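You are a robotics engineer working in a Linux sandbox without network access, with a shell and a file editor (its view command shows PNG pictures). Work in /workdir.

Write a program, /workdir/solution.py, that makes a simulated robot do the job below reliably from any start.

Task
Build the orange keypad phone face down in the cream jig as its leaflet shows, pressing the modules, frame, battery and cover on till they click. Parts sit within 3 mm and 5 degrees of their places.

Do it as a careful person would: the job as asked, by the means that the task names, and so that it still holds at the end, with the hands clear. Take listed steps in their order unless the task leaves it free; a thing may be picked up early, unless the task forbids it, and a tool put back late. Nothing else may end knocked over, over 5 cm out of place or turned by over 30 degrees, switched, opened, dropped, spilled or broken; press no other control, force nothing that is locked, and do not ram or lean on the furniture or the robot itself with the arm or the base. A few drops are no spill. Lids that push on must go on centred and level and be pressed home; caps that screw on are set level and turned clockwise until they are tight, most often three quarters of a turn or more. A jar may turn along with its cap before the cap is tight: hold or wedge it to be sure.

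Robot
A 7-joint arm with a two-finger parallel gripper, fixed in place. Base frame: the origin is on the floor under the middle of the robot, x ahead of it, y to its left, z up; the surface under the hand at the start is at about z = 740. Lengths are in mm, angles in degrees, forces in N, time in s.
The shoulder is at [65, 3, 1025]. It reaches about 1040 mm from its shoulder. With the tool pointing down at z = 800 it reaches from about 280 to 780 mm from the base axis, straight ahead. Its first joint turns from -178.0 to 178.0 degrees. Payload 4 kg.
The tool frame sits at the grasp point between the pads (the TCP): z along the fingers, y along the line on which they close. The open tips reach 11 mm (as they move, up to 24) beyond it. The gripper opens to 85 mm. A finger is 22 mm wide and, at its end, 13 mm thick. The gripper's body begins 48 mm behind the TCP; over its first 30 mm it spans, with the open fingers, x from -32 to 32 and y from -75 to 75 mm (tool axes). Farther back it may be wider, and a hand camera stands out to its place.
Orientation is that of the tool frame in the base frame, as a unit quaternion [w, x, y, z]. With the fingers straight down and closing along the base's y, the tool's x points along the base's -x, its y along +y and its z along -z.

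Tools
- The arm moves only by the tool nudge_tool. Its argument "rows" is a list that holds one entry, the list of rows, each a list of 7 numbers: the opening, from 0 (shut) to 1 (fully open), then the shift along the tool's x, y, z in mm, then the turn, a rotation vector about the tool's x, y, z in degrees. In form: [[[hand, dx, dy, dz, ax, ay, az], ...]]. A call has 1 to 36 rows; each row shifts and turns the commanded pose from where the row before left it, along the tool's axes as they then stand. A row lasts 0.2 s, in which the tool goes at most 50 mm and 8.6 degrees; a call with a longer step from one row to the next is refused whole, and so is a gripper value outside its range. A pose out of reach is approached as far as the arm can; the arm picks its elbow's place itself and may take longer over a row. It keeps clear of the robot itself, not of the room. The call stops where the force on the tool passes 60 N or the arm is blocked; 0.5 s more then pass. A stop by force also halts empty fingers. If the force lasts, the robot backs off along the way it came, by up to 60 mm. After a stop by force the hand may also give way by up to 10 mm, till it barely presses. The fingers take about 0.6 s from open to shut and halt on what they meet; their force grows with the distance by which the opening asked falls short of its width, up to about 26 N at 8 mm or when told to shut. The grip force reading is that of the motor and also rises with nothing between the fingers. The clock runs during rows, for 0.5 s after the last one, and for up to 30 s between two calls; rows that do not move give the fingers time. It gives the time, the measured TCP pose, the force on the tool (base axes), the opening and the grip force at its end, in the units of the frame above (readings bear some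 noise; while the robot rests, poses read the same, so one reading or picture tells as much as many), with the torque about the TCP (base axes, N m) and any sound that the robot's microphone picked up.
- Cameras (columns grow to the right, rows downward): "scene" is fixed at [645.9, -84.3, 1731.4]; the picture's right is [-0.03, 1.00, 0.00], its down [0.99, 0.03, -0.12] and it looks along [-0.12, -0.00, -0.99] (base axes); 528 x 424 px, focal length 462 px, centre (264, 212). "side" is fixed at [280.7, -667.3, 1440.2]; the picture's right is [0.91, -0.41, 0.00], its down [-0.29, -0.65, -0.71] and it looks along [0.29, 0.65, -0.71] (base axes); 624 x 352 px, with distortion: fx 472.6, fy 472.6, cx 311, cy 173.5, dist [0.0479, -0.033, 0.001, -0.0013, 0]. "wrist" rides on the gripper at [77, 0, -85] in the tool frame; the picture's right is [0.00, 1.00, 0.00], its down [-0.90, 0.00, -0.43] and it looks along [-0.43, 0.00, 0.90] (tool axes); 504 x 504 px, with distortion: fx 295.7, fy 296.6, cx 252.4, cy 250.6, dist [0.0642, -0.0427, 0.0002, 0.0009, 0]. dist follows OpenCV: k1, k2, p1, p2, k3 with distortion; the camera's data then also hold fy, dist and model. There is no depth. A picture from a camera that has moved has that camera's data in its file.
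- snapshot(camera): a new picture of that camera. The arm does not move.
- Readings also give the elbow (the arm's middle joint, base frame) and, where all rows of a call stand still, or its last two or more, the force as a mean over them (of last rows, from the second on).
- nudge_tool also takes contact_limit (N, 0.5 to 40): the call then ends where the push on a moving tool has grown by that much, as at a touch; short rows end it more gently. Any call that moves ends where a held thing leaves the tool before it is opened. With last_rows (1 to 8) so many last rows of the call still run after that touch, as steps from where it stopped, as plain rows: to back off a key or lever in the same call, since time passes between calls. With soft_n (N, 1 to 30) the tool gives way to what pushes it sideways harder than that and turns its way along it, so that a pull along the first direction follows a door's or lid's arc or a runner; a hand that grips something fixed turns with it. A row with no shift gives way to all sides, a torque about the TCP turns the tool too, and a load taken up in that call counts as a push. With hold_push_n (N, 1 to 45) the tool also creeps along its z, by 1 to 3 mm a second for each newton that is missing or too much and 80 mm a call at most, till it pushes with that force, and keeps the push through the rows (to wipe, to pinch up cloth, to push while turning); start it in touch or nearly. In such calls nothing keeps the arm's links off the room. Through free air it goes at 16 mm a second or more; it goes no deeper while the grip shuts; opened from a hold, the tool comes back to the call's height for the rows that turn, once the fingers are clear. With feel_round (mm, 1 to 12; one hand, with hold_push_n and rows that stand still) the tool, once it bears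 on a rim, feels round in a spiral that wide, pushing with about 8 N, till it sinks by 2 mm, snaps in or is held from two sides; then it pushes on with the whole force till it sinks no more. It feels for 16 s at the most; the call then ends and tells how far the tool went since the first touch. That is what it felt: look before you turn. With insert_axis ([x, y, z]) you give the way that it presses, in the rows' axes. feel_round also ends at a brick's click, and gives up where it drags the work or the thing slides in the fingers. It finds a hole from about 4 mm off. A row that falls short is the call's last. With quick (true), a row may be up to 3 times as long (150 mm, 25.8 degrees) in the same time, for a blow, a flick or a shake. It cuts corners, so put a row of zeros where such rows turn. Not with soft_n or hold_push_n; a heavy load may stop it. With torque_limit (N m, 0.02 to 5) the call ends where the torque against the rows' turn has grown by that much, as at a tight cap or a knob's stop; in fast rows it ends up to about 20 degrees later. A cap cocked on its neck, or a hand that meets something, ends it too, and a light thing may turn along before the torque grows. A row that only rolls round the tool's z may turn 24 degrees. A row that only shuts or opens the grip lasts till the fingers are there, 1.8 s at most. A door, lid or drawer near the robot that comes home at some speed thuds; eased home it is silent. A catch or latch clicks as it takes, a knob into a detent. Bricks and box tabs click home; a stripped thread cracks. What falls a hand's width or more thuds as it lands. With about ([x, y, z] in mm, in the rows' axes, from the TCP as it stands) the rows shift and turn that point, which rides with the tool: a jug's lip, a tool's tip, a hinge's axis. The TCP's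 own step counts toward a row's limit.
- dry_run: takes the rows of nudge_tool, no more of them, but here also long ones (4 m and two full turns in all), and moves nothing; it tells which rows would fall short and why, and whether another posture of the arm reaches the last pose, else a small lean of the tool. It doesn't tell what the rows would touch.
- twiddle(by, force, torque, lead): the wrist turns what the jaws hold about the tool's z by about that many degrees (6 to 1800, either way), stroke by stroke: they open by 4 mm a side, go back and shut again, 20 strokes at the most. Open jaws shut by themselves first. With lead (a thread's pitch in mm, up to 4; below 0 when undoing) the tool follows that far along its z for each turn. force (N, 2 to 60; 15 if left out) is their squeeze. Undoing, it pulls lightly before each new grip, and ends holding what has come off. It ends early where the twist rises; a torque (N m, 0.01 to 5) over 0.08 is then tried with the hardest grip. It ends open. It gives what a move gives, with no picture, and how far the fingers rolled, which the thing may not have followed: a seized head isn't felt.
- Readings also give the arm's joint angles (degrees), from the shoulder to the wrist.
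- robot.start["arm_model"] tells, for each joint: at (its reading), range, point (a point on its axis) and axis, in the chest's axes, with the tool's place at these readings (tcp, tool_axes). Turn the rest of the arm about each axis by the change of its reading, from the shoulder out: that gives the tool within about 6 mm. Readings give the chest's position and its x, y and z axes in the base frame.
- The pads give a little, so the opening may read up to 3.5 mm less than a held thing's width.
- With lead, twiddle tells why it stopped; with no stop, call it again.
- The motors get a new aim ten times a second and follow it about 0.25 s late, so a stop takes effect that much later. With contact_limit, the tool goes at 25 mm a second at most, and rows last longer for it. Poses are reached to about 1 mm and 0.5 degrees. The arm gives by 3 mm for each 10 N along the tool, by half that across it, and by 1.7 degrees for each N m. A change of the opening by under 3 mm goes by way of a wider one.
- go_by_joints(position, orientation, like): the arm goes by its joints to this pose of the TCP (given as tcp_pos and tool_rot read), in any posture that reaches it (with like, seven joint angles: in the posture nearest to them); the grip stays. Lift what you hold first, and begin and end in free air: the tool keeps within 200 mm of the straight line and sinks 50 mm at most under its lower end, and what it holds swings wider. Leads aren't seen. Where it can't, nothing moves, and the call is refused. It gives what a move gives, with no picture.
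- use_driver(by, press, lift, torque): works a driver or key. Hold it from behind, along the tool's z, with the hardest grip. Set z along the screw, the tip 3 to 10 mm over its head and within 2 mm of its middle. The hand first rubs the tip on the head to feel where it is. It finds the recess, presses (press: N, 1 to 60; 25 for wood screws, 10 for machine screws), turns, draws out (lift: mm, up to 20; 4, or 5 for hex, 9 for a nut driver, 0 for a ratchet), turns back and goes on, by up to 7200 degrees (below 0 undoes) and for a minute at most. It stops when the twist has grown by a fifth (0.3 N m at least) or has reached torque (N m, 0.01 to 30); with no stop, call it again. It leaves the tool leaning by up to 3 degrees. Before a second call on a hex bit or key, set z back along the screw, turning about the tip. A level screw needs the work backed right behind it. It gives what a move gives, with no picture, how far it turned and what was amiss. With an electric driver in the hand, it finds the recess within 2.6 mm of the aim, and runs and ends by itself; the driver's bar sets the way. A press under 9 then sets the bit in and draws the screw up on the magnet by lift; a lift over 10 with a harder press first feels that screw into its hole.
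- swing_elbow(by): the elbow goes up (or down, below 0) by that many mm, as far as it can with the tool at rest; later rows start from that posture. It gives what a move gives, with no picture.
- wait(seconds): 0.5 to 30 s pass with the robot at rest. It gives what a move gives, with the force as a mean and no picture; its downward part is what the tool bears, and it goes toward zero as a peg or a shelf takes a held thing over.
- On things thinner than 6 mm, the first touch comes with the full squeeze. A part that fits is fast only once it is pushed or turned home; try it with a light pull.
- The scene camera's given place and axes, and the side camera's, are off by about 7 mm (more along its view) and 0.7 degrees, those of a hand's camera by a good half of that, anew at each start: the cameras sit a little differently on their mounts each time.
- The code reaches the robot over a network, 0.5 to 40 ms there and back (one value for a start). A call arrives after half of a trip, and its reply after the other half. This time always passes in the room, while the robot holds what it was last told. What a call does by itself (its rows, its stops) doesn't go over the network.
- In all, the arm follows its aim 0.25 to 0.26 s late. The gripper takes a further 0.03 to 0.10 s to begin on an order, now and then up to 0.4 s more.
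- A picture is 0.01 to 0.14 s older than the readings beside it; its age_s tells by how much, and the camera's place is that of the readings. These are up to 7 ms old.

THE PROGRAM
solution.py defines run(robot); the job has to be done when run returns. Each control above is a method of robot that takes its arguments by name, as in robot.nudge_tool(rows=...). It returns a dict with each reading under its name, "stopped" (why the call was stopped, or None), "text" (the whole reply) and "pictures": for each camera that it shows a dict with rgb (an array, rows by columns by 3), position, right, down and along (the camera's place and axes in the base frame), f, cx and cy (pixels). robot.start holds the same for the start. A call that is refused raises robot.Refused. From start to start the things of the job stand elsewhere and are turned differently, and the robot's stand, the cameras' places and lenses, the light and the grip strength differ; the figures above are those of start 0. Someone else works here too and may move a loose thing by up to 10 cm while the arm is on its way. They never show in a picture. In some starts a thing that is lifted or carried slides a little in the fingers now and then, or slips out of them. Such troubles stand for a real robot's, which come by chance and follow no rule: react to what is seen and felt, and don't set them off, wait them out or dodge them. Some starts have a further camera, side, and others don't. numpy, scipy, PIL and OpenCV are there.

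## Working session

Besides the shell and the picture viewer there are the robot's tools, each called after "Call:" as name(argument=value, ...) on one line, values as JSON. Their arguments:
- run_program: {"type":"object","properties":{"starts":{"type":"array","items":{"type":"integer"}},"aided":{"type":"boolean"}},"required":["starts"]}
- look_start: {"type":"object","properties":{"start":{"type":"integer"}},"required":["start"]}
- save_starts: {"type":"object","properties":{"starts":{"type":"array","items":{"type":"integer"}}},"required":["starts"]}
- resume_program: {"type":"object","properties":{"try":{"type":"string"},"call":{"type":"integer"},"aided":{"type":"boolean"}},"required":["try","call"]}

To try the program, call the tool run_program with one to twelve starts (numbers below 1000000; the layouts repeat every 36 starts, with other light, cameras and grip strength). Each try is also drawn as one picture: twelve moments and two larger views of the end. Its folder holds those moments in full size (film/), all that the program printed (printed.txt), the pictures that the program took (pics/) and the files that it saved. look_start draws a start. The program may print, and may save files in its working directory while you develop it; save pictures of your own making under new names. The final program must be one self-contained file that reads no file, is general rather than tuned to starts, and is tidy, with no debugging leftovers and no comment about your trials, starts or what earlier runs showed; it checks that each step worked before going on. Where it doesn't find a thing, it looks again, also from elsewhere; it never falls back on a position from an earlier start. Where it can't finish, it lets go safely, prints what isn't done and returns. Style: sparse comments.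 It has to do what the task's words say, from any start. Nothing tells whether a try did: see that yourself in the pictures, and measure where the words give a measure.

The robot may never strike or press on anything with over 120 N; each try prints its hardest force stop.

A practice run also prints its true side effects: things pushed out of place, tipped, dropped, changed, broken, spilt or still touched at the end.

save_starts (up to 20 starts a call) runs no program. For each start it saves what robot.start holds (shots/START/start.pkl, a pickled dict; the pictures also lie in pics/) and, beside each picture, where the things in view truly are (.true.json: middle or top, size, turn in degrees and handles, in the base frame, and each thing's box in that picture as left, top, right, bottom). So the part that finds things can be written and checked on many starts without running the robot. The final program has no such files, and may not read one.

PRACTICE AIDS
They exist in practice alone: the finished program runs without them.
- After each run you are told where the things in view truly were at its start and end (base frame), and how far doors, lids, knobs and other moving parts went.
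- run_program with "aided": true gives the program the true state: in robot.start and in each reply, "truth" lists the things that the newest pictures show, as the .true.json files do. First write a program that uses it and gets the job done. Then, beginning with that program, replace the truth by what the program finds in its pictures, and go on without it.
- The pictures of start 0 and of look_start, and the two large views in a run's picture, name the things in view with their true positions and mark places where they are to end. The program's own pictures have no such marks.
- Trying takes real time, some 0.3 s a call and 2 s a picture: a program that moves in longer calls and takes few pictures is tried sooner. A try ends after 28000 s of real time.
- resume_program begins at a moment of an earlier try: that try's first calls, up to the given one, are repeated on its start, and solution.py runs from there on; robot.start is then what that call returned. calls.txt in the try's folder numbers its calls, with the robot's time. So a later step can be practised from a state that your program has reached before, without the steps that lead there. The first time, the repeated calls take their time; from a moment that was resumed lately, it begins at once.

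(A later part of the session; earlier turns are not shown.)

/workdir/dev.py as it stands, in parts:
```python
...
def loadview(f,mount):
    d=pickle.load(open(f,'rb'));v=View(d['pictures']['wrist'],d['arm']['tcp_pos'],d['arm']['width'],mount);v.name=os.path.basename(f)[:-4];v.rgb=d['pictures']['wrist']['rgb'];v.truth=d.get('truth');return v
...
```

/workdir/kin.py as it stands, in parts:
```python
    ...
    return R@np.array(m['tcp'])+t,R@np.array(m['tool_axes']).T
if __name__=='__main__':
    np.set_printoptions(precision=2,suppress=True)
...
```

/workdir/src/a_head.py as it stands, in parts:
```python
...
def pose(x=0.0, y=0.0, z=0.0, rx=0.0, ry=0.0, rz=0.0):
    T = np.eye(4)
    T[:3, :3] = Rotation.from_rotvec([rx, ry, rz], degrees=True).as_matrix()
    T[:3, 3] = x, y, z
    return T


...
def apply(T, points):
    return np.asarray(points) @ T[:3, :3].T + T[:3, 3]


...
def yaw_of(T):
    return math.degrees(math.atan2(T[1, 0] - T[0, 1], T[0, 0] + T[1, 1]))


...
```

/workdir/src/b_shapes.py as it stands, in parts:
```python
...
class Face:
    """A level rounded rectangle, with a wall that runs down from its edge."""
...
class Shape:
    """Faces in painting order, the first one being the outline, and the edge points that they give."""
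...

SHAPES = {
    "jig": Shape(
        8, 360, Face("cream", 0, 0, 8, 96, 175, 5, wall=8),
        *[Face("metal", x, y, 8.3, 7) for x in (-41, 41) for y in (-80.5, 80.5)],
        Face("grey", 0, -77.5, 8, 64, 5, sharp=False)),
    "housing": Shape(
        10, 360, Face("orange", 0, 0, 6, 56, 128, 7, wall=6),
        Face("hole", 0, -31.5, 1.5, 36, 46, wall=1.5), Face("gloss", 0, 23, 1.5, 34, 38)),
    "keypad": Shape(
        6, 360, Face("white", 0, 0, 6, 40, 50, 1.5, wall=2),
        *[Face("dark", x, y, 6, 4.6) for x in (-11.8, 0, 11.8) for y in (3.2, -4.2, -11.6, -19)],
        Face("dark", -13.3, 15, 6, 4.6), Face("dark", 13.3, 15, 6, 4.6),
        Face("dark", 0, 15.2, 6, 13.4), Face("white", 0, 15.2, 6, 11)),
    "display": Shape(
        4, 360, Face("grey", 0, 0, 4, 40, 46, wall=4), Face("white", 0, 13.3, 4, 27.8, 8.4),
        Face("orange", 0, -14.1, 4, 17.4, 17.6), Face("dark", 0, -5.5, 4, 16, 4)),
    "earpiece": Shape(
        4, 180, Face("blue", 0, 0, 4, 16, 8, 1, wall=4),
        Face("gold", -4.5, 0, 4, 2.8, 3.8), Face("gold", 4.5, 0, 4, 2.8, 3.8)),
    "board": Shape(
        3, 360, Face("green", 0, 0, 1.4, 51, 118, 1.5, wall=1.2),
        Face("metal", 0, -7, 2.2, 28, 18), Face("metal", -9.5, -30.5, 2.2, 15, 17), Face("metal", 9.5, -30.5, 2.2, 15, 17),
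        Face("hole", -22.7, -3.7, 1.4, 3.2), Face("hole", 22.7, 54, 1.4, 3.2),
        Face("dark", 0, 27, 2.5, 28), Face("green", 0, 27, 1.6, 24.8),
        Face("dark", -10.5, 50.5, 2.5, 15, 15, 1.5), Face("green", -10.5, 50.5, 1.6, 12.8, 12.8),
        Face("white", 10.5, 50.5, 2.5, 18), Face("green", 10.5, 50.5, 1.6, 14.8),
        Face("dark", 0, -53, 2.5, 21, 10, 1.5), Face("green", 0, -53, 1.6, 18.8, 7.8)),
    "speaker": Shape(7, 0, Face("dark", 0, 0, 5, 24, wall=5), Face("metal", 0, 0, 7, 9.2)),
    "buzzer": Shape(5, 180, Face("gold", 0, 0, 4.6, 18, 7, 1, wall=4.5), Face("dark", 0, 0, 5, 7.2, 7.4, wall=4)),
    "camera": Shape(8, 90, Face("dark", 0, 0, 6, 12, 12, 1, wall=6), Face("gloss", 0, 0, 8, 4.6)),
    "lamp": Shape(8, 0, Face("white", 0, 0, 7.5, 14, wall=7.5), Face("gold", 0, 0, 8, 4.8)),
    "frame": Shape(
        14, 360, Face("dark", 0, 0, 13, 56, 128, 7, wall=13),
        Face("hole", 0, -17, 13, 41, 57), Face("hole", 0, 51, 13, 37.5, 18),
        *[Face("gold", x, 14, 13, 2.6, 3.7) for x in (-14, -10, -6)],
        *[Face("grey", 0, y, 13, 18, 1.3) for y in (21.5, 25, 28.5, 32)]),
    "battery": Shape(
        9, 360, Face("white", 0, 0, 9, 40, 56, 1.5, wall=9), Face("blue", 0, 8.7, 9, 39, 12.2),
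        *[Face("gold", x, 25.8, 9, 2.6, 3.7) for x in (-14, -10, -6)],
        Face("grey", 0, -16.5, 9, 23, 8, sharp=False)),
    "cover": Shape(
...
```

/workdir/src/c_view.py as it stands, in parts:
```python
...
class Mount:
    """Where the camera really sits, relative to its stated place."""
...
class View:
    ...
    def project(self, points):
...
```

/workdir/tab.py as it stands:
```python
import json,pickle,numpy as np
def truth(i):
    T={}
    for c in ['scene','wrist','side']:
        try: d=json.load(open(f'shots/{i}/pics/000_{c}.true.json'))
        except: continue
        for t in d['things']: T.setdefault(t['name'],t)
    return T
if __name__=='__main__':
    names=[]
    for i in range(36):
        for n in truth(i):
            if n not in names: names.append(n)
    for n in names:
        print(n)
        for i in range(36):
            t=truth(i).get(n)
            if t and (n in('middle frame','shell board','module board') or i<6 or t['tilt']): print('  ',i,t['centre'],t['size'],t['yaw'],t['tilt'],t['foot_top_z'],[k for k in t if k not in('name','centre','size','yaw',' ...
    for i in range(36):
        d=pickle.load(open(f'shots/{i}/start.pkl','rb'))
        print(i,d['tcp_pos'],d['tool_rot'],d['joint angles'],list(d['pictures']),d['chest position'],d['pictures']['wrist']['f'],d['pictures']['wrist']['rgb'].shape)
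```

View /workdir/v/o.png

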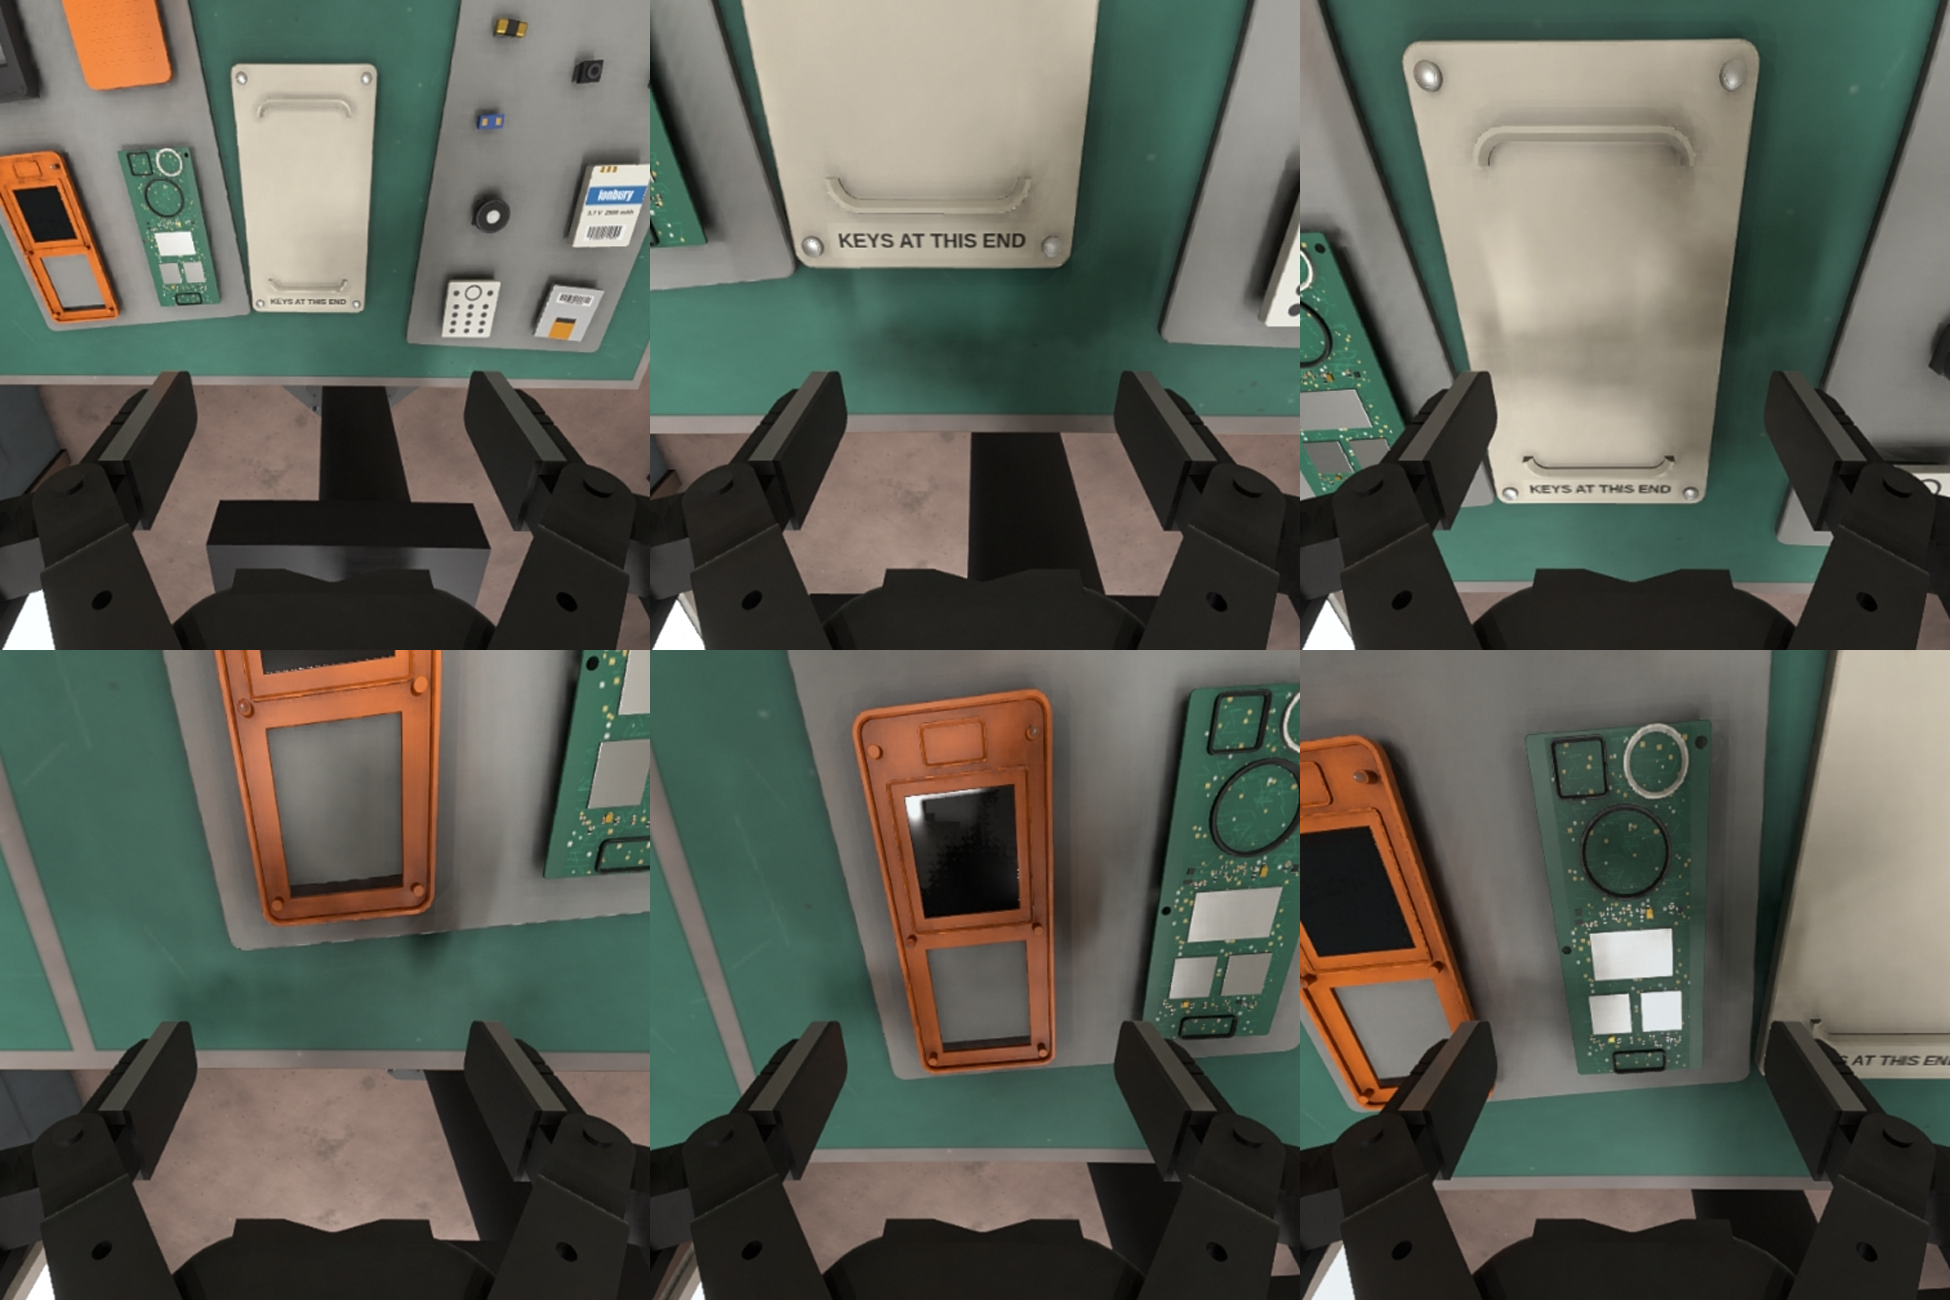

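```bash
cd /workdir; cat > orth.py <<'EOF'
from dev import *
m=Mount();m.error=pose(-0.45,4.91,-0.12,-0.5,-0.415,0.133)
P=pickle.load(open('P1.pkl','rb'))
def ortho(v,T,z,x0,x1,y0,y1,s=12,grid=5):
    xs=np.arange(x0,x1,1/s);ys=np.arange(y1,y0,-1/s)
    X,Y=np.meshgrid(xs,ys);p=np.stack([X,Y,np.full_like(X,z)],-1)
    uv=v.project(apply(T,p)).astype(np.float32)
    im=cv2.remap(v.rgb,uv[...,0],uv[...,1],cv2.INTER_CUBIC)
    if grid:
      for x in np.arange(math.ceil(x0/grid)*grid,x1,grid):
        for y in np.arange(math.ceil(y0/grid)*grid,y1,grid):
            cv2.circle(im,(int(round((x-x0)*s)),int(round((y1-y)*s))),1,(0,255,255) if (x%10 or y%10) else (255,255,255),-1)
      for x in np.arange(math.ceil(x0/10)*10,x1,10): cv2.putText(im,'%d'%x,(int((x-x0)*s)-8,12),0,.4,(255,255,0))
      for y in np.arange(math.ceil(y0/10)*10,y1,10): cv2.putText(im,'%d'%y,(0,int((y1-y)*s)+4),0,.4,(255,255,0))
    return im
if __name__=='__main__':
    T=P['housing'];print(T[:3,3],yaw_of(T))
    ims=[]
    for n in ['housB_0','housB_1','housB_2']:
        ims.append(ortho(loadview('runs/010_start1/%s.pkl'%n,m),T,1.5,-33,33,-8,68,9))
    r1=np.hstack(ims);ims=[]
    for n in ['housA_0','housA_1','housA_2']:
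        ims.append(ortho(loadview('runs/010_start1/%s.pkl'%n,m),T,1.5,-33,33,-68,8,9))
    cv2.imwrite('v/o.png',np.vstack([r1,np.hstack(ims)])[...,::-1])
EOF
python3 orth.py
```

```text
[535.01 276.7  752.  ] -84.80933112360911
```

View /workdir/v/o.png

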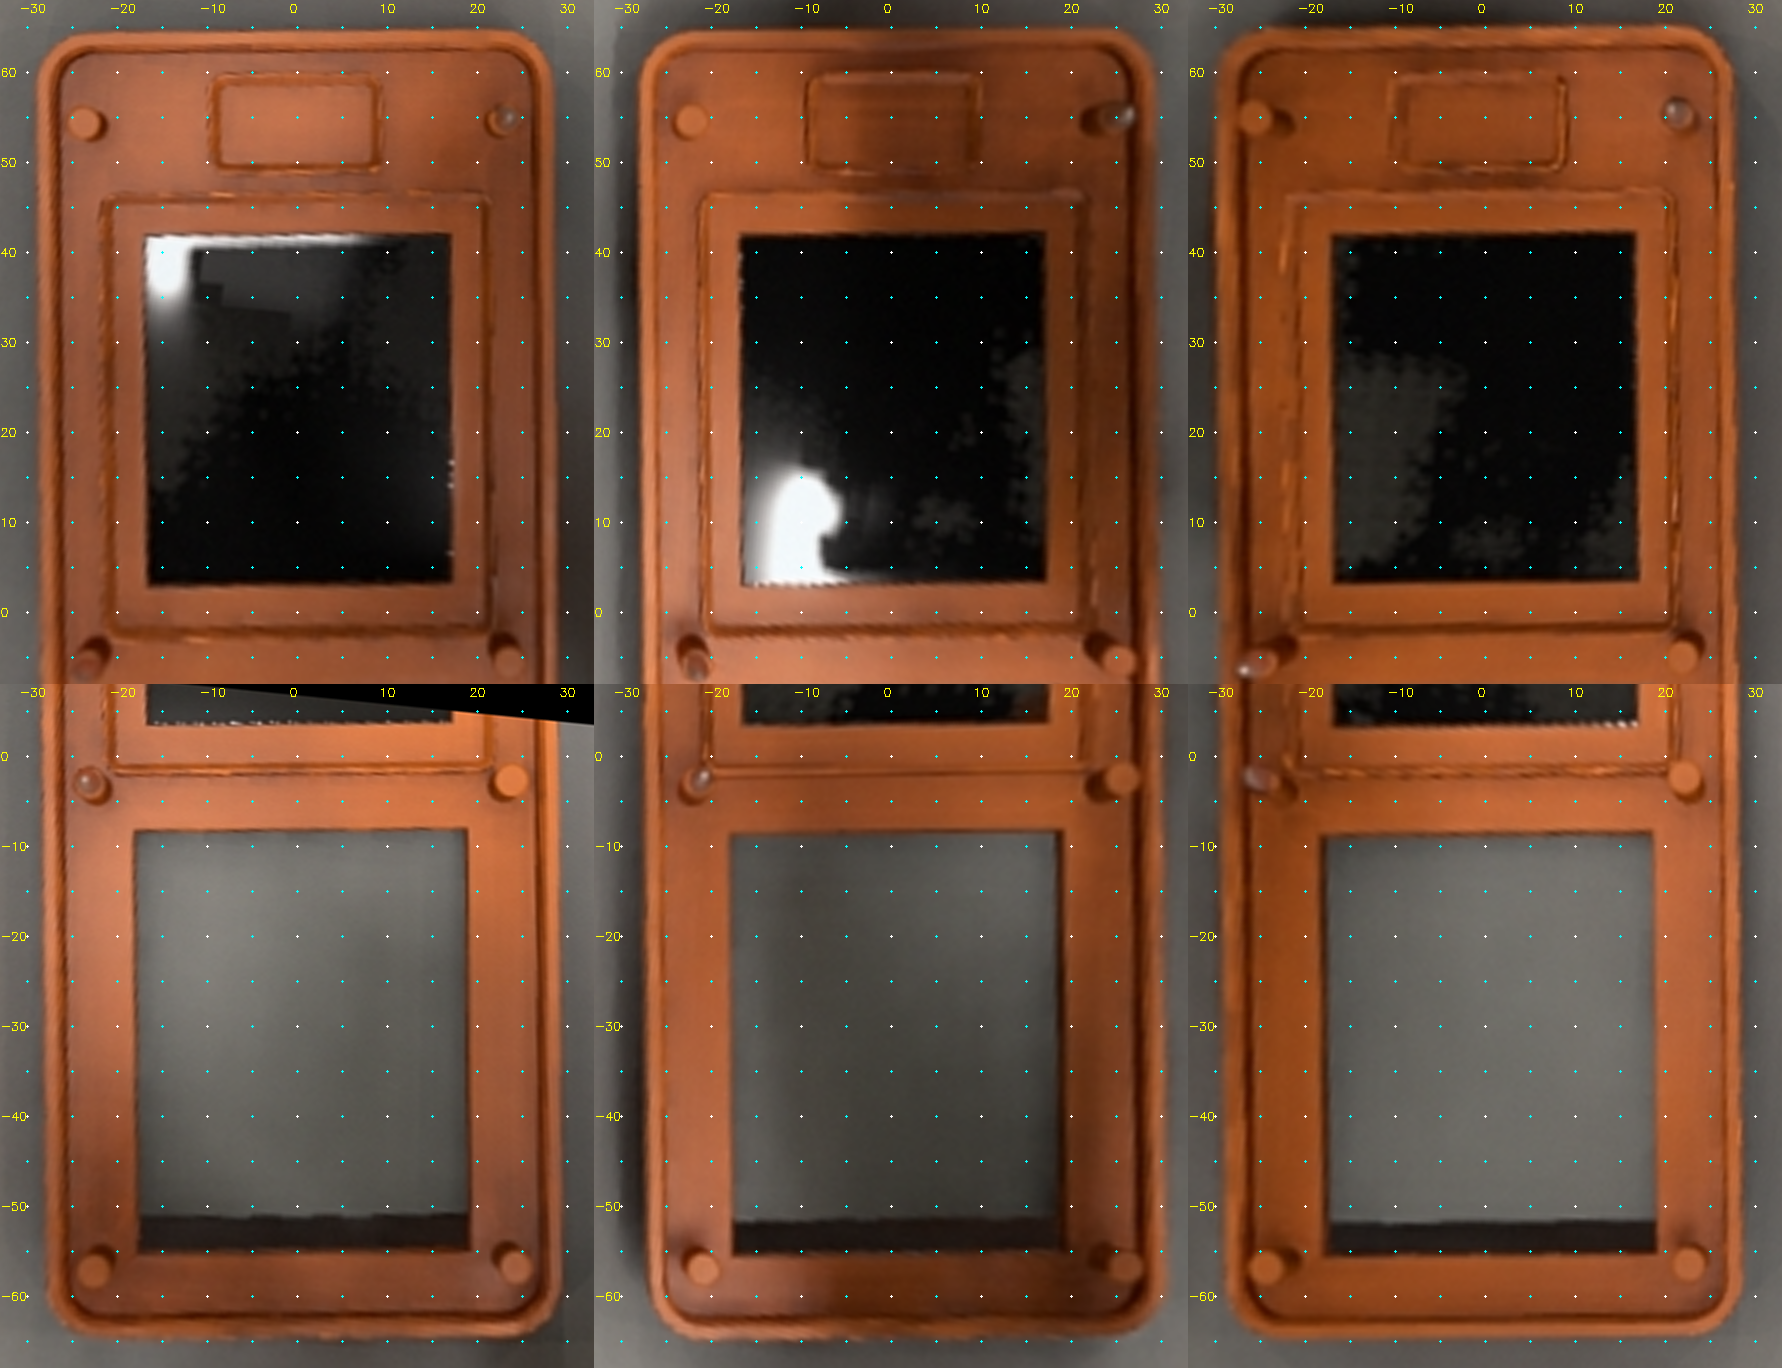

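```bash
cd /workdir; python3 - <<'EOF'
s=open('src/b_shapes.py').read()
i=s.index('SHAPES = {')
s=s[:i]+'''SHAPES = {
    "jig": Shape(
        8, 360, Face("cream", 0, 0, 7.2, 96, 176, 5, wall=7),
        *[Face("metal", x, y, 8.3, 7) for x in (-41, 41) for y in (-80.5, 80.5)],
        Face("grey", 0, -77.5, 8, 64, 5, sharp=False)),
    "housing": Shape(
        10, 360, Face("orange", 0, 0, 5, 56, 128, 7, wall=4.5),
        Face("hole", 0, -31.7, 1.5, 36.6, 47, wall=1.5), Face("gloss", 0, 22.7, 1.7, 34, 39)),
    "keypad": Shape(
        6, 360, Face("white", 0, 0, 6, 40, 50, 1.5, wall=0.6),
        *[Face("dark", x, y, 6.1, 4.6) for x in (-11.8, 0, 11.8) for y in (3.2, -4.2, -11.6, -19)],
        Face("dark", -13.3, 15, 6.1, 4.6), Face("dark", 13.3, 15, 6.1, 4.6),
        Face("dark", 0, 15.2, 6.1, 13.3), Face("white", 0, 15.2, 6.1, 10.5)),
    "display": Shape(
        4, 360, Face("grey", 0, 0, 4.1, 40, 46, wall=4), Face("white", 0, 13.3, 4.1, 27.7, 8.5),
        Face("orange", 0, -14.1, 4.1, 17.4, 17.6), Face("dark", 0, -5.5, 4.1, 16, 4)),
    "earpiece": Shape(
        4, 180, Face("blue", 0, 0, 4, 16, 8, 1, wall=4),
        Face("gold", -4.5, 0, 4.2, 2.9, 4), Face("gold", 4.5, 0, 4.2, 2.9, 4)),
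    "board": Shape(
        3, 360, Face("green", 0, 0, 1.2, 50.6, 117.8, 1.5, wall=1.2),
        Face("metal", 0, -6.9, 2.3, 27.8, 17.8), *[Face("metal", x, -30.4, 2.3, 14.8, 16.8) for x in (-9.5, 9.5)],
        Face("hole", -22.6, -3.8, 1.2, 3.1), Face("hole", 22.6, 54, 1.2, 3.1),
        Face("dark", 0, 26.6, 2.6, 28.4), Face("green", 0, 26.6, 2.4, 24.6),
        Face("dark", -10.5, 50.1, 2.6, 15.4, 15.4, 1.5), Face("green", -10.5, 50.1, 2.4, 12.6, 12.6),
        Face("white", 10.5, 50.1, 2.6, 17.8), Face("green", 10.5, 50.1, 2.4, 14.6),
        Face("dark", 0, -52.8, 2.6, 21.4, 10.4, 1.5), Face("green", 0, -52.8, 2.4, 18.5, 7.5)),
    "speaker": Shape(7, 0, Face("dark", 0, 0, 4.6, 24, wall=4.6), Face("metal", 0, 0, 6.8, 9.1)),
    "buzzer": Shape(5, 180, Face("gold", 0, 0, 4.1, 18, 6.6, 1, wall=4), Face("dark", 0, 0, 5.1, 7.1, 7.2, wall=4)),
    "camera": Shape(8, 90, Face("dark", 0, 0, 5.5, 12, 12, 1, wall=5.5), Face("gloss", 0, 0, 8.1, 4.6)),
    "lamp": Shape(8, 0, Face("white", 0, 0, 8, 14, wall=8), Face("gold", 0, 0, 8.3, 4.7)),
    "frame": Shape(
        14, 360, Face("dark", 0, 0, 12.2, 56, 128, 7, wall=12),
        Face("hole", 0, -16.9, 12.2, 41, 57.2), Face("hole", 0, 50.9, 12.2, 37.6, 18),
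        *[Face("gold", x, 14, 12.3, 2.6, 3.7) for x in (-14, -10, -6)],
        *[Face("grey", 0, y, 12.2, 18, 1.3) for y in (21.5, 25, 28.5, 32)]),
    "battery": Shape(
        9, 360, Face("white", 0, 0, 9, 40, 56, 1.5, wall=9), Face("blue", 0, 8.6, 9.2, 38.6, 12.1),
        *[Face("gold", x, 25.7, 9.2, 2.6, 3.7) for x in (-14, -10, -6)],
        Face("grey", 0, -16.5, 9, 23, 8, sharp=False)),
    "cover": Shape(
        4, 360, Face("orange", 0, 0, 4.4, 56, 128, 7, wall=4),
        Face("hole", -10.5, 50, 4.4, 9, wall=1), Face("hole", 10.5, 50, 4.4, 12.5, wall=1),
        *[Face("dark", 0, y, 4.4, 18, 1.3) for y in (20.5, 24, 27.5, 31)]),
}
'''
open('src/b_shapes.py','w').write(s)
EOF
python3 geo.py -g
```

```text
housing 7 [535.07 276.47 752.  ] -84.38 0.71
     per view sd [0.17 0.18 0.18] q 0.62
        orange x 0.04 y 0.12 z 4.97 w 55.55 h 127.78 foot 0.93   d [ 0.04  0.12 -0.45 -0.22 -0.03  0.43]
        hole   x 0.03 y -31.73 z 3.81 w 37.93 h 48.05 foot -1.00   d [ 0.03 -0.03  1.33  1.05  2.31 -1.  ]
        gloss  x -0.02 y 22.67 z 2.25 w 33.86 h 38.74 foot 1.70   d [-0.02 -0.03 -0.14 -0.26  0.55  0.  ]
keypad 7 [484.4  -48.36 752.  ] -89.63 0.96
     per view sd [0.08 0.1  0.01] q 0.94
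        white  x -0.00 y -0.26 z 5.75 w 40.02 h 49.97 foot 6.07   d [-0.   -0.26  0.02 -0.03 -0.25  0.67]
        dark   x -11.74 y 3.20 z 6.14 w 4.59 h 4.59 foot 6.10   d [ 0.06  0.   -0.01 -0.01  0.04  0.  ]
        dark   x 11.75 y -18.93 z 6.11 w 4.58 h 4.58 foot 6.10   d [-0.05  0.07 -0.02 -0.02  0.01  0.  ]
        dark   x -13.28 y 15.00 z 6.20 w 4.57 h 4.59 foot 6.10   d [ 0.02 -0.   -0.03 -0.01  0.1   0.  ]
        dark   x 13.31 y 15.01 z 6.14 w 4.58 h 4.59 foot 6.10   d [ 0.01  0.01 -0.02 -0.01  0.04  0.  ]
        dark   x 0.02 y 15.21 z 6.16 w 13.26 h 13.25 foot 6.10   d [ 0.02  0.01 -0.04 -0.05  0.06  0.  ]
        white  x 0.02 y 15.22 z 6.15 w 10.50 h 10.43 foot 6.10   d [ 0.02  0.02 -0.   -0.07  0.05  0.  ]
display 7 [ 480.33 -128.43  752.  ] -96.65 0.91
     per view sd [0.11 0.11 0.04] q 0.88
        grey   x -0.13 y 0.17 z 4.51 w 39.51 h 45.83 foot 0.30   d [-0.13  0.17 -0.49 -0.17  0.41  0.2 ]
        white  x -0.03 y 13.30 z 4.30 w 27.68 h 8.52 foot 4.10   d [-0.03  0.   -0.02  0.02  0.2   0.  ]
        orange x -0.03 y -14.08 z 4.22 w 17.33 h 17.59 foot 4.10   d [-0.03  0.02 -0.07 -0.01  0.12  0.  ]
        dark   x -0.03 y -5.48 z 4.39 w 15.90 h 4.07 foot 4.10   d [-0.03  0.02 -0.1   0.07  0.29  0.  ]
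earpiece 6 [619.7  -39.58 752.  ] -87.13 0.79
     per view sd [0.06 0.16 0.22] q 0.78
        blue   x 0.01 y -0.00 z 4.08 w 16.02 h 8.00 foot 0.91   d [ 0.01 -0.    0.02  0.    0.08  0.91]
        gold   x -4.49 y -0.02 z 4.36 w 2.89 h 3.97 foot 4.20   d [ 0.01 -0.02 -0.01 -0.03  0.16  0.  ]
        gold   x 4.52 y -0.09 z 4.35 w 2.85 h 3.96 foot 4.20   d [ 0.02 -0.09 -0.05 -0.04  0.15  0.  ]
board 7 [543.96 187.04 752.  ] -86.07 0.78
     per view sd [0.16 0.06 0.1 ] q 0.72
        green  x 0.06 y 0.12 z 1.37 w 50.40 h 117.69 foot 1.40   d [ 0.06  0.12 -0.2  -0.11  0.17  1.4 ]
        metal  x 0.09 y -6.94 z 2.41 w 27.74 h 17.79 foot 2.30   d [ 0.09 -0.04 -0.06 -0.01  0.11  0.  ]
        metal  x -9.51 y -30.36 z 2.40 w 14.75 h 16.76 foot 2.30   d [-0.01  0.04 -0.05 -0.04  0.1   0.  ]
        metal  x 9.48 y -30.46 z 2.37 w 14.74 h 16.74 foot 2.30   d [-0.02 -0.06 -0.06 -0.06  0.07  0.  ]
        hole   x -22.41 y -3.80 z 1.56 w 3.09 h 2.94 foot 1.20   d [ 0.19  0.   -0.01 -0.16  0.36  0.  ]
        hole   x 22.82 y 53.89 z 1.46 w 3.08 h 2.98 foot 1.20   d [ 0.22 -0.11 -0.02 -0.12  0.26  0.  ]
        dark   x 0.19 y 26.57 z 2.35 w 28.69 h 28.56 foot 2.60   d [ 0.19 -0.03  0.29  0.16 -0.25  0.  ]
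        green  x 0.21 y 26.56 z 2.05 w 24.23 h 24.36 foot 2.40   d [ 0.21 -0.04 -0.37 -0.24 -0.35  0.  ]
        dark   x -10.64 y 50.26 z 2.40 w 15.53 h 15.40 foot 2.60   d [-0.14  0.16  0.13 -0.   -0.2   0.  ]
        green  x -10.63 y 50.07 z 2.00 w 12.32 h 12.48 foot 2.40   d [-0.13 -0.03 -0.28 -0.12 -0.4   0.  ]
        white  x 10.34 y 49.98 z 3.38 w 17.80 h 17.78 foot 2.60   d [-0.16 -0.12 -0.   -0.02  0.78  0.  ]
        green  x 10.32 y 49.98 z 2.53 w 14.53 h 14.44 foot 2.40   d [-0.18 -0.12 -0.07 -0.16  0.13  0.  ]
        dark   x -0.14 y -52.77 z 2.40 w 21.42 h 10.81 foot 2.60   d [-0.14  0.03  0.02  0.41 -0.2   0.  ]
        green  x -0.15 y -52.82 z 1.80 w 18.27 h 7.45 foot 2.40   d [-0.15 -0.02 -0.23 -0.05 -0.6   0.  ]
speaker 9 [559.03 -51.8  752.  ] -93.0 0.78
     per view sd [0.07 0.09 0.  ] q 0.69
        dark   x 0.01 y -0.01 z 4.60 w 24.08 h 24.31 foot 1.26   d [ 0.01 -0.01  0.08  0.31 -0.    1.26]
        metal  x 0.01 y 0.02 z 6.87 w 9.07 h 9.10 foot 6.80   d [ 0.01  0.02 -0.03 -0.    0.07  0.  ]
camera 8 [647.11 -95.95 752.  ] -86.67 0.79
     per view sd [0.1  0.28 0.29] q 0.68
        dark   x -0.03 y -0.02 z 5.60 w 11.90 h 12.08 foot 1.06   d [-0.03 -0.02 -0.1   0.08  0.1   1.06]
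        gloss  x -0.03 y 0.02 z 8.33 w 4.59 h 4.46 foot 8.10   d [-0.03  0.02 -0.01 -0.14  0.23  0.  ]
lamp 5 [ 644.83 -148.07  752.  ] -93.0 0.73
     per view sd [0.07 0.15 0.  ] q 0.52
        white  x 0.07 y -0.02 z 8.32 w 13.54 h 13.85 foot 0.70   d [ 0.07 -0.02 -0.46 -0.15  0.32  0.7 ]
        gold   x -0.01 y -0.10 z 8.49 w 4.73 h 4.64 foot 8.30   d [-0.01 -0.1   0.03 -0.06  0.19  0.  ]
buzzer 4 [669.71 -41.92 752.  ] -97.23 0.79
     per view sd [0.09 0.15 1.17] q 0.75
        gold   x 0.06 y 0.11 z 4.10 w 18.09 h 6.51 foot 0.51   d [ 0.06  0.11  0.09 -0.09 -0.    0.41]
        dark   x 0.02 y -0.20 z 5.39 w 7.06 h 7.24 foot 3.65   d [ 0.02 -0.2  -0.04  0.04  0.29  2.55]
frame 5 [693.45 292.2  752.  ] -84.28 0.8
     per view sd [0.17 0.13 0.04] q 0.79
        dark   x -0.02 y 0.78 z 11.96 w 56.07 h 127.91 foot 0.10   d [-0.02  0.78  0.07 -0.09 -0.24 -0.1 ]
        hole   x -0.05 y -16.99 z 12.36 w 41.03 h 57.35 foot 12.20   d [-0.05 -0.09  0.03  0.15  0.16  0.  ]
        hole   x -0.29 y 50.80 z 12.34 w 37.61 h 17.90 foot 12.20   d [-0.29 -0.1   0.01 -0.1   0.14  0.  ]
        gold   x -13.98 y 13.95 z 12.27 w 2.61 h 3.81 foot 12.30   d [ 0.02 -0.05  0.01  0.11 -0.03  0.  ]
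        gold   x -9.95 y 13.94 z 12.30 w 2.58 h 3.82 foot 12.30   d [ 0.05 -0.06 -0.02  0.12 -0.    0.  ]
        gold   x -5.95 y 13.92 z 12.29 w 2.60 h 3.77 foot 12.30   d [ 0.05 -0.08 -0.    0.07 -0.01  0.  ]
        grey   x -0.08 y 21.50 z 12.34 w 18.00 h 1.23 foot 12.20   d [-0.08 -0.   -0.   -0.07  0.14  0.  ]
        grey   x -0.11 y 25.00 z 12.36 w 18.00 h 1.23 foot 12.20   d [-0.11  0.   -0.   -0.07  0.16  0.  ]
        grey   x -0.14 y 28.50 z 12.39 w 18.00 h 1.23 foot 12.20   d [-0.14 -0.   -0.   -0.07  0.19  0.  ]
        grey   x -0.14 y 32.00 z 12.38 w 18.00 h 1.22 foot 12.20   d [-0.14  0.    0.   -0.08  0.18  0.  ]
battery 9 [ 565.13 -132.35  752.  ] -88.66 0.78
     per view sd [0.15 0.23 0.11] q 0.75
        white  x -0.06 y 0.28 z 9.08 w 39.92 h 55.91 foot 0.98   d [-0.06  0.28 -0.08 -0.09  0.08  0.98]
        blue   x -0.06 y 8.52 z 9.58 w 38.55 h 12.14 foot 9.20   d [-0.06 -0.08 -0.05  0.04  0.38  0.  ]
        gold   x -14.04 y 25.58 z 9.49 w 2.77 h 3.81 foot 9.20   d [-0.04 -0.12  0.17  0.11  0.29  0.  ]
        gold   x -10.00 y 25.62 z 9.55 w 2.66 h 3.78 foot 9.20   d [-0.   -0.08  0.06  0.08  0.35  0.  ]
        gold   x -5.94 y 25.68 z 9.41 w 2.67 h 3.71 foot 9.20   d [ 0.06 -0.02  0.07  0.01  0.21  0.  ]
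cover 6 [703.47 202.76 751.4 ] -84.13 0.85
     per view sd [0.48 0.07 0.45] q 0.74
        orange x 0.12 y -0.08 z 4.49 w 55.62 h 127.76 foot -0.36   d [ 0.12 -0.08 -0.38 -0.24  0.09 -0.76]
        hole   x -10.73 y 49.93 z 4.42 w 8.97 h 8.95 foot 4.38   d [-0.23 -0.07 -0.03 -0.05  0.02  0.98]
        hole   x 10.28 y 49.83 z 4.42 w 12.53 h 12.51 foot 4.49   d [-0.22 -0.17  0.03  0.01  0.02  1.09]
        dark   x -0.06 y 20.51 z 4.50 w 18.00 h 1.29 foot 4.40   d [-0.06  0.01  0.   -0.01  0.1   0.  ]
        dark   x -0.07 y 24.01 z 4.51 w 18.00 h 1.30 foot 4.40   d [-0.07  0.01  0.   -0.    0.11  0.  ]
        dark   x -0.07 y 27.52 z 4.50 w 18.00 h 1.30 foot 4.40   d [-0.07  0.02  0.   -0.    0.1   0.  ]
        dark   x -0.07 y 31.02 z 4.48 w 18.00 h 1.29 foot 4.40   d [-0.07  0.02  0.   -0.01  0.08  0.  ]
jig 6 [565.02  84.8  740.  ] -89.99 0.83
     per view sd [0.14 0.13 0.07] q 0.81
        cream  x -0.01 y 0.02 z 6.86 w 96.04 h 175.94 foot 3.39   d [-0.01  0.02  0.04 -0.06 -0.34  3.19]
        metal  x -41.08 y -80.07 z 8.51 w 7.42 h 7.58 foot 8.30   d [-0.08  0.43  0.42  0.58  0.21  0.  ]
        metal  x -40.99 y 80.49 z 8.59 w 7.62 h 6.53 foot 8.30   d [ 0.01 -0.01  0.62 -0.47  0.29  0.  ]
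        metal  x 40.94 y -79.94 z 9.55 w 6.91 h 6.60 foot 8.30   d [-0.06  0.56 -0.09 -0.4   1.25  0.  ]
        metal  x 40.97 y 80.20 z 9.42 w 7.14 h 6.55 foot 8.30   d [-0.03 -0.3   0.14 -0.45  1.12  0.  ]
```

```bash
cd /workdir; for r in 005 006 007 008 009; do echo "== $r"; sed -n '/^def run/,$p' runs/${r}_start1/solution.py | head -50; done; head -c 5000 runs/009_start1/printed.txt
```

```text
== 005
def run(robot):
    a = Arm(robot)
    T = {t['name']: np.array(t['centre']) for t in robot.start['truth']}
    jig = np.array([565., 70, 746])
    k = 0
    def view(name, tgt, yaw, tilt, dist, up=0.0):
        R = Rz(yaw) @ Rot.from_euler('y', tilt, degrees=True).as_matrix() @ DOWN
        d = CAMAX + up * np.array([0.903, 0, 0.43]); d /= np.linalg.norm(d)
        cam = tgt - R @ d * dist
        p = cam - R @ CAMP
        p[2] = max(p[2], 800)
        r = a.go(p, R)
        r = a.nudge([[1, 0, 0, 0, 0, 0, 0]])
        print(name, p.round(1), r['tcp_pos'], r['tool_rot'], r['stopped'], r['joint angles'])
        a.snap(name)
    tg = {'jig': jig, 'housing': T['front housing'], 'board': T['main board'], 'cover': T['battery cover'], 'frame': T['middle frame'],
          'm1': np.array([482., -88, 755]), 'm2': np.array([562., -92, 755]), 'm3': np.array([645., -45, 755]), 'm4': np.array([646., -122, 755])}
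    for n, t in tg.items():
        view(n + '_a', t, 0, 0, 165, 0.2)
        view(n + '_b', t, 0, 18, 160, 0.12)
    for n, t in reversed(tg.items()):
        view(n + '_c', t, 90, 0, 150, 0.1)
    view('mid', jig, 0, 0, 300, 0.1)
    for n, t in tg.items():
        view(n + '_d', t, -35, -15, 160, 0.0)
== 006
def run(robot):
    a = Arm(robot)
    T = {t['name']: np.array(t['centre']) for t in robot.start['truth']}
    a.r = robot.go_by_joints(position=[520, 70, 950], orientation=[0, 1, 0, 0], like=[5, 35, 0, 80, 0, 65, -5])
    print(a.r['text'])
    def show(n, tgt=None):
        print(n, a.r['clock'], a.r['tcp_pos'], a.r['tool_rot'], a.r['wrist_force'], a.r['width'], a.r['stopped'], a.r['joint angles'])
    for i in range(3):
        a.nudge([[1, 0, 0, 0, 0, 0, 0]]); show('zero')
    a.nudge([[1, 0, 0, 40, 0, 0, 0]] * 3); show('down120')
    for i in range(2):
        a.nudge([[1, 0, 0, 0, 0, 0, 0]]); show('zero')
    for ax in range(3):
        for sgn in (1, -1):
            for i in range(8):
                r = [1, 0, 0, 0, 0, 0, 0]; r[1 + ax] = 0.3 * sgn
                a.nudge([r]); show('ax%d %+d' % (ax, sgn))
    for sgn in (1, -1):
        for i in range(5):
            a.nudge([[1, 0, 0, 0, 0, 0, 0.2 * sgn]]); show('roll')
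    for tgt in ([600, 200, 830], [500, -100, 820], [700, 0, 800]):
        for i in range(6):
            a.go(tgt, W); show('go %s' % tgt)
== 007
def run(robot):
    a = Arm(robot)
    a.r = robot.go_by_joints(position=[520, 70, 950], orientation=[0, 1, 0, 0], like=[5, 35, 0, 80, 0, 65, -5])
    cmd = a.p.copy(); R = a.R.copy(); log = []
    def do(n, rows, **k):
        nonlocal cmd
        a.nudge([[1, *r, 0, 0, 0] for r in rows], **k)
        for r in rows: cmd = cmd + R @ np.array(r, float)
        print(n, a.r['clock'], (a.p - cmd).round(2), a.r['tool_rot'], a.r['stopped'])
        log.append((n, cmd.copy(), a.p.copy()))
    for name, settle, k in [('tiny', [[0.01, 0, 0], [-0.01, 0, 0]] * 5, {}), ('z0.3', [[0, 0, 0.3], [0, 0, -0.3]] * 5, {}), ('z1', [[0, 0, 1]] * 5, {}), ('zero', [[0, 0, 0]] * 10, {}), ('cl', [[0, 0, 1]] * 5, {'contact_limit': 5})]:
        for d in ([30, 0, 0], [0, 30, 0], [-30, -30, 0]):
            do('big', [d] * 3)
            for i in range(3): do('  ' + name, settle, **k)
    for d in ([30, 0, 0], [0, 30, 0], [-30, -30, 0]):
        d = np.array(d) * 3
        w = np.array([3, 6, 8, 8, 6, 4, 2.5, 1.5, .8, .4, .2, .1, .05, .02]); w /= w.sum()
        do('ease', [list(d * x) for x in w])
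        do('  tiny', [[0.01, 0, 0]])
    rng = np.random.default_rng(0)
    for i in range(80):
        do('rnd', [list(rng.uniform(-1, 1, 3))])
    pickle.dump(log, open('log.pkl', 'wb'))
== 008
def run(robot):
    a = Arm(robot)
    a.r = robot.go_by_joints(position=[560, 70, 850], orientation=[0, 1, 0, 0], like=[5, 35, 0, 80, 0, 65, -5])
    cmd = a.p.copy(); R = a.R.copy(); log = []
    def do(n, rows, **k):
        nonlocal cmd
        a.nudge([[1, *r, 0, 0, 0] for r in rows], **k)
        for r in rows: cmd = cmd + R @ np.array(r, float)
        print(n, a.r['clock'], (a.p - cmd).round(2), a.p, a.r['tool_rot'], a.r['stopped'])
        log.append((n, cmd.copy(), a.p.copy()))
    for st in (0.02, 0.04, 0.08, 0.15):
        for i in range(12): do('creep%.2f' % st, [[st, 0, 0]] * max(1, round(0.24 / st)))
    for i in range(12): do('creepz', [[0, 0, 0.02]] * 12)
    for i in range(150): do('jig', [[0, 0, 0.3], [0, 0, -0.3]])
    for i in range(10): do('soft', [[0.3, 0, 0]], soft_n=5)
    pickle.dump(log, open('log.pkl', 'wb'))
== 009
def run(robot):
    a = Arm(robot)
    a.r = robot.go_by_joints(position=[730, 70, 850], orientation=[0, 1, 0, 0], like=[5, 35, 0, 80, 0, 65, -5])
    def do(n, rows, h=1, **k):
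        a.nudge([[h, *r, 0, 0, 0] for r in rows], **k)
        print(n, a.r['clock'], a.p, a.r['tool_rot'], a.r['wrist_force'], a.r['width'], a.r['stopped'])
    for i in range(3):
        do('jig', [[0, 0, 0.3], [0, 0, -0.3]])
        for j in range(5): do('  soft', [[0, 0, 1]], soft_n=20)
        do('  soft5', [[0, 0, 1]] * 5, soft_n=20)
        do('  softcl', [[0, 0, 1]] * 5, soft_n=20, contact_limit=3)
    for h in (1, 0.75, 0.6, 0.45, 0.3, 0.15, 0):
        do('open', [[0, 0, 0]], h)
        a.go([730, 70, 772], W)
        do('jig', [[0, 0, 0.3], [0, 0, -0.3]], h)
        do('  push', [[0, 0, 0]] * 12, h, hold_push_n=3)
        if h == 1: print(a.r['text'])
        do('  still', [[0, 0, 0]] * 4, h)
        do('  push', [[0, 0, 0]] * 12, h, hold_push_n=10)
        do('  still', [[0, 0, 0]] * 4, h)
        do('  up', [[0, 0, -4]] * 2, h)
        do('  cl', [[0, 0, 0.5]] * 20, h, contact_limit=2)
        if h == 1: print(a.r['text'])
        do('  still', [[0, 0, 0]] * 4, h)
        do('  up', [[0, 0, -10]] * 2, h)
jig 9.1 [730.2  69.5 849.6] [0.0, 1.0, 0.0, -0.001] [-0.6, 0.7, 0.0] 85.4 None
  soft 9.8 [730.2  69.4 848.8] [0.0, 1.0, 0.0, -0.001] [-0.1, 0.3, -0.5] 85.4 None
  soft 10.6 [729.8  69.6 847.4] [0.0, 1.0, 0.0, -0.001] [0.6, 1.4, 0.3] 85.4 None
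  soft 11.3 [729.9  69.5 846.3] [0.0, 1.0, 0.0, -0.001] [-0.5, 0.1, 0.1] 85.4 None
  soft 12.0 [730.1  69.7 845.4] [0.0, 1.0, 0.0, -0.001] [0.5, -1.1, 0.1] 85.4 None
  soft 12.7 [730.1  69.5 844.3] [0.0, 1.0, 0.0, -0.001] [0.8, -0.5, -0.5] 85.4 None
  soft5 14.2 [730.   69.5 839.5] [0.0, 1.0, 0.0, -0.001] [-0.4, 0.1, 0.2] 85.4 None
  softcl 15.7 [730.   69.5 834.8] [0.0, 1.0, 0.0, -0.001] [0.0, -0.4, 0.3] 85.4 None
jig 16.6 [730.1  69.5 835.1] [0.0, 1.0, 0.0, -0.001] [1.0, -0.5, 0.9] 85.4 None
  soft 17.4 [730.   69.5 833.9] [0.0, 1.0, 0.0, -0.001] [0.7, 0.3, -0.8] 85.4 None
  soft 18.1 [730.   69.9 832.8] [0.0, 1.0, 0.0, -0.001] [-0.2, -0.3, -0.6] 85.4 None
  soft 18.8 [730.   69.4 831.8] [0.0, 1.0, 0.0, -0.001] [0.9, -0.2, -0.2] 85.4 None
  soft 19.5 [729.6  69.6 830.5] [0.0, 1.0, 0.0, -0.001] [-0.3, 0.1, -0.1] 85.4 None
  soft 20.2 [730.   69.6 829.4] [0.0, 1.0, 0.0, -0.001] [-1.2, 0.8, -0.1] 85.4 None
  soft5 21.7 [729.6  69.5 824.7] [0.0, 1.0, 0.0, -0.002] [0.1, -1.5, 0.0] 85.4 None
  softcl 23.2 [729.7  69.5 819.7] [0.0, 1.0, 0.0, -0.001] [1.6, 0.6, -0.1] 85.4 None
jig 24.2 [730.3  69.9 818.7] [0.0, 1.0, 0.0, -0.001] [-0.4, 0.0, 0.4] 85.4 None
  soft 24.9 [730.3  69.8 817.6] [0.0, 1.0, 0.0, -0.001] [-0.3, 0.2, 0.2] 85.4 None
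  soft 25.6 [730.1  69.8 816.5] [0.0, 1.0, 0.0, -0.001] [0.5, 0.3, 0.5] 85.4 None
  soft 26.3 [730.3  69.6 815.3] [0.0, 1.0, 0.0, -0.001] [-0.9, 0.2, -0.4] 85.4 None
  soft 27.0 [730.2  69.6 815.1] [0.0, 1.0, 0.0, -0.001] [0.9, -0.3, -0.6] 85.4 None
  soft 27.7 [730.   69.9 814.4] [0.0, 1.0, 0.0, -0.001] [0.1, 0.3, -1.7] 85.4 None
  soft5 29.2 [730.   69.7 808.1] [0.0, 1.0, 0.0, -0.002] [0.5, 1.1, 0.7] 85.4 None
  softcl 30.8 [730.2  70.  803.7] [0.0, 1.0, 0.0, -0.001] [-0.9, -0.1, 0.2] 85.4 None
open 31.5 [730.4  70.  804. ] [0.0, 1.0, 0.0, -0.001] [-0.2, 0.5, 0.1] 85.4 None
jig 34.6 [729.6  71.1 772.6] [0.0, 1.0, 0.0, 0.001] [0.1, -0.3, -0.2] 85.4 None
  push 37.5 [729.6  70.9 753.2] [0.0, 1.0, 0.0, 0.001] [0.8, -0.8, -0.3] 85.4 None
clock: 37.5
tcp_pos: [729.6, 70.9, 753.2]
tool_rot: [0.0, 1.0, 0.0, 0.001]
wrist_force: [0.8, -0.8, -0.3]
mean force: [0.16, -0.04, 0.04]
torque: [-0.02, 0.02, 0.0]
width: 85.4
grasp_force: 0.0
joint angles: [10.8, 66.8, 14.0, 48.0, -14.0, 66.4, 0.5]
elbow: [437.3, 67.4, 1188.3]
joints allow a turn about the tool's z of: [190.0, -200.0]
chest position: [0.2, 0.1, 1024.7]
chest axes: [[1.0, 0.0, 0.0], [0.0, 1.0, 0.0], [0.0, 0.0, 1.0]]
  still 38.9 [729.6  70.8 753.5] [0.0, 1.0, 0.0, 0.001] [0.5, -0.2, -0.9] 85.4 None
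  push 41.8 [729.9  70.8 750.7] [0.0, 1.0, 0.0, 0.001] [-5.1, -0.8, 10.2] 85.6 None
  still 43.1 [729.9  70.8 750.7] [0.0, 1.0, 0.0, 0.001] [-5.3, -1.2, 10.7] 85.6 None
  up 44.0 [729.4  71.3 750.8] [0.0, 1.0, 0.0, 0.001] [0.6, -1.4, 1.4] 85.3 None
  cl 45.1 [729.4  71.7 750.7] [0.0, 1.0, -0.001, 0.001] [0.4, 0.4, -0.2] 85.3 stopped in row 3: the force on the tool changed by as much as was asked; the commanded pose now lies on the row's line, as far along as the tool got
clock: 45.1
tcp_pos: [729.4, 71.7, 750.7]
tool_rot: [0.0, 1.0, -0.001, 0.001]
wrist_force: [0.4, 0.4, -0.2]
torque: [0.01, -0.03, -0.01]
width: 85.3
grasp_force: 0.3
joint angles: [10.8, 66.9, 13.9, 48.1, -14.0, 66.2, 0.4]
elbow: [441.2, 65.9, 1188.7]
joints allow a turn about the tool's z of: [190.0, -200.0]
chest position: [0.2, 0.1, 1024.7]
chest axes: [[1.0, 0.0, 0.0], [0.0, 1.0, 0.0], [0.0, 0.0, 1.0]]
stopped in row 3: the force on the tool changed by as much as was asked; the commanded pose now lies on the row's line, as far along as the tool got
  still 46.5 [729.5  70.6 750.7] [0.0, 1.0, 0.0, 0.001] [0.4, 0.5, 0.2] 85.3 None
  up 47.4 [729.6  70.7 771.9] [0.0, 1.0, 0.0, 0.002] [-0.1, 0.3, -0.3] 85.3 None
open 48.3 [729.6  70.6 770.8] [0.0, 1.0, 0.0, 0.002] [-0.1, -0.5, -0.8] 64.7 None
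jig 49.9 [729.6  70.8 771.8] [0.0, 1.0, 0.0, 0.002] [0.1, -0.2, 0.7] 64.7 None
  push 52.8 [729.4  71.1 757.8] [0.0, 1.0, 0.0, 0.001] [-0.7, -0.2, 4.4] 64.7 None
  still 54.1 [729.4  71.1 757.8] [0.0, 1.0, 0.0, 0.001] [-3.1, -0.5, 5.0] 64.7 None
  push 57.0 [729.4  71.3 757.7] [0.0, 1.0, 0.0, 0.001] [-4.1, -0.8, 9.3] 64.5 None
  still 58.4 [729.5  71.3 757.7] [0.0, 1.0, 0.0, 0.001] [-3.3, -0.5, 9.2] 64.5 None
  up 59.3 [728.9  71.  758.5] [0.0, 1.0, 0.0, 0.0] [-1.0, 0.2, -0.4] 64.4 None
  cl 61.1 [729.   71.  757.7] [0.0, 1.0, 0.0, 0.0] [-0.1, 0.2, 1.1] 64.4 stopped in row 6: the force on the tool changed by as much as was asked; the commanded pose now lies on the row's line, as far along as the tool got
  still 62.4 [729.1  71.  757.7] [0.0, 1.0, 0.0, 0.0] [-0.5, 0.7, 1.3] 64.4 None
  up 63.3 [728.7  70.5 777.3] [0.0, 1.0, 0.0, 0.0] [0.4, -0.9, 0.1] 64.4 None
open 64.2 [728.7  70.5 777.3] [0.0, 1.0, 0.0, 0.0] [-0.4, -0.7, -0.2] 51.2 None
jig 
```

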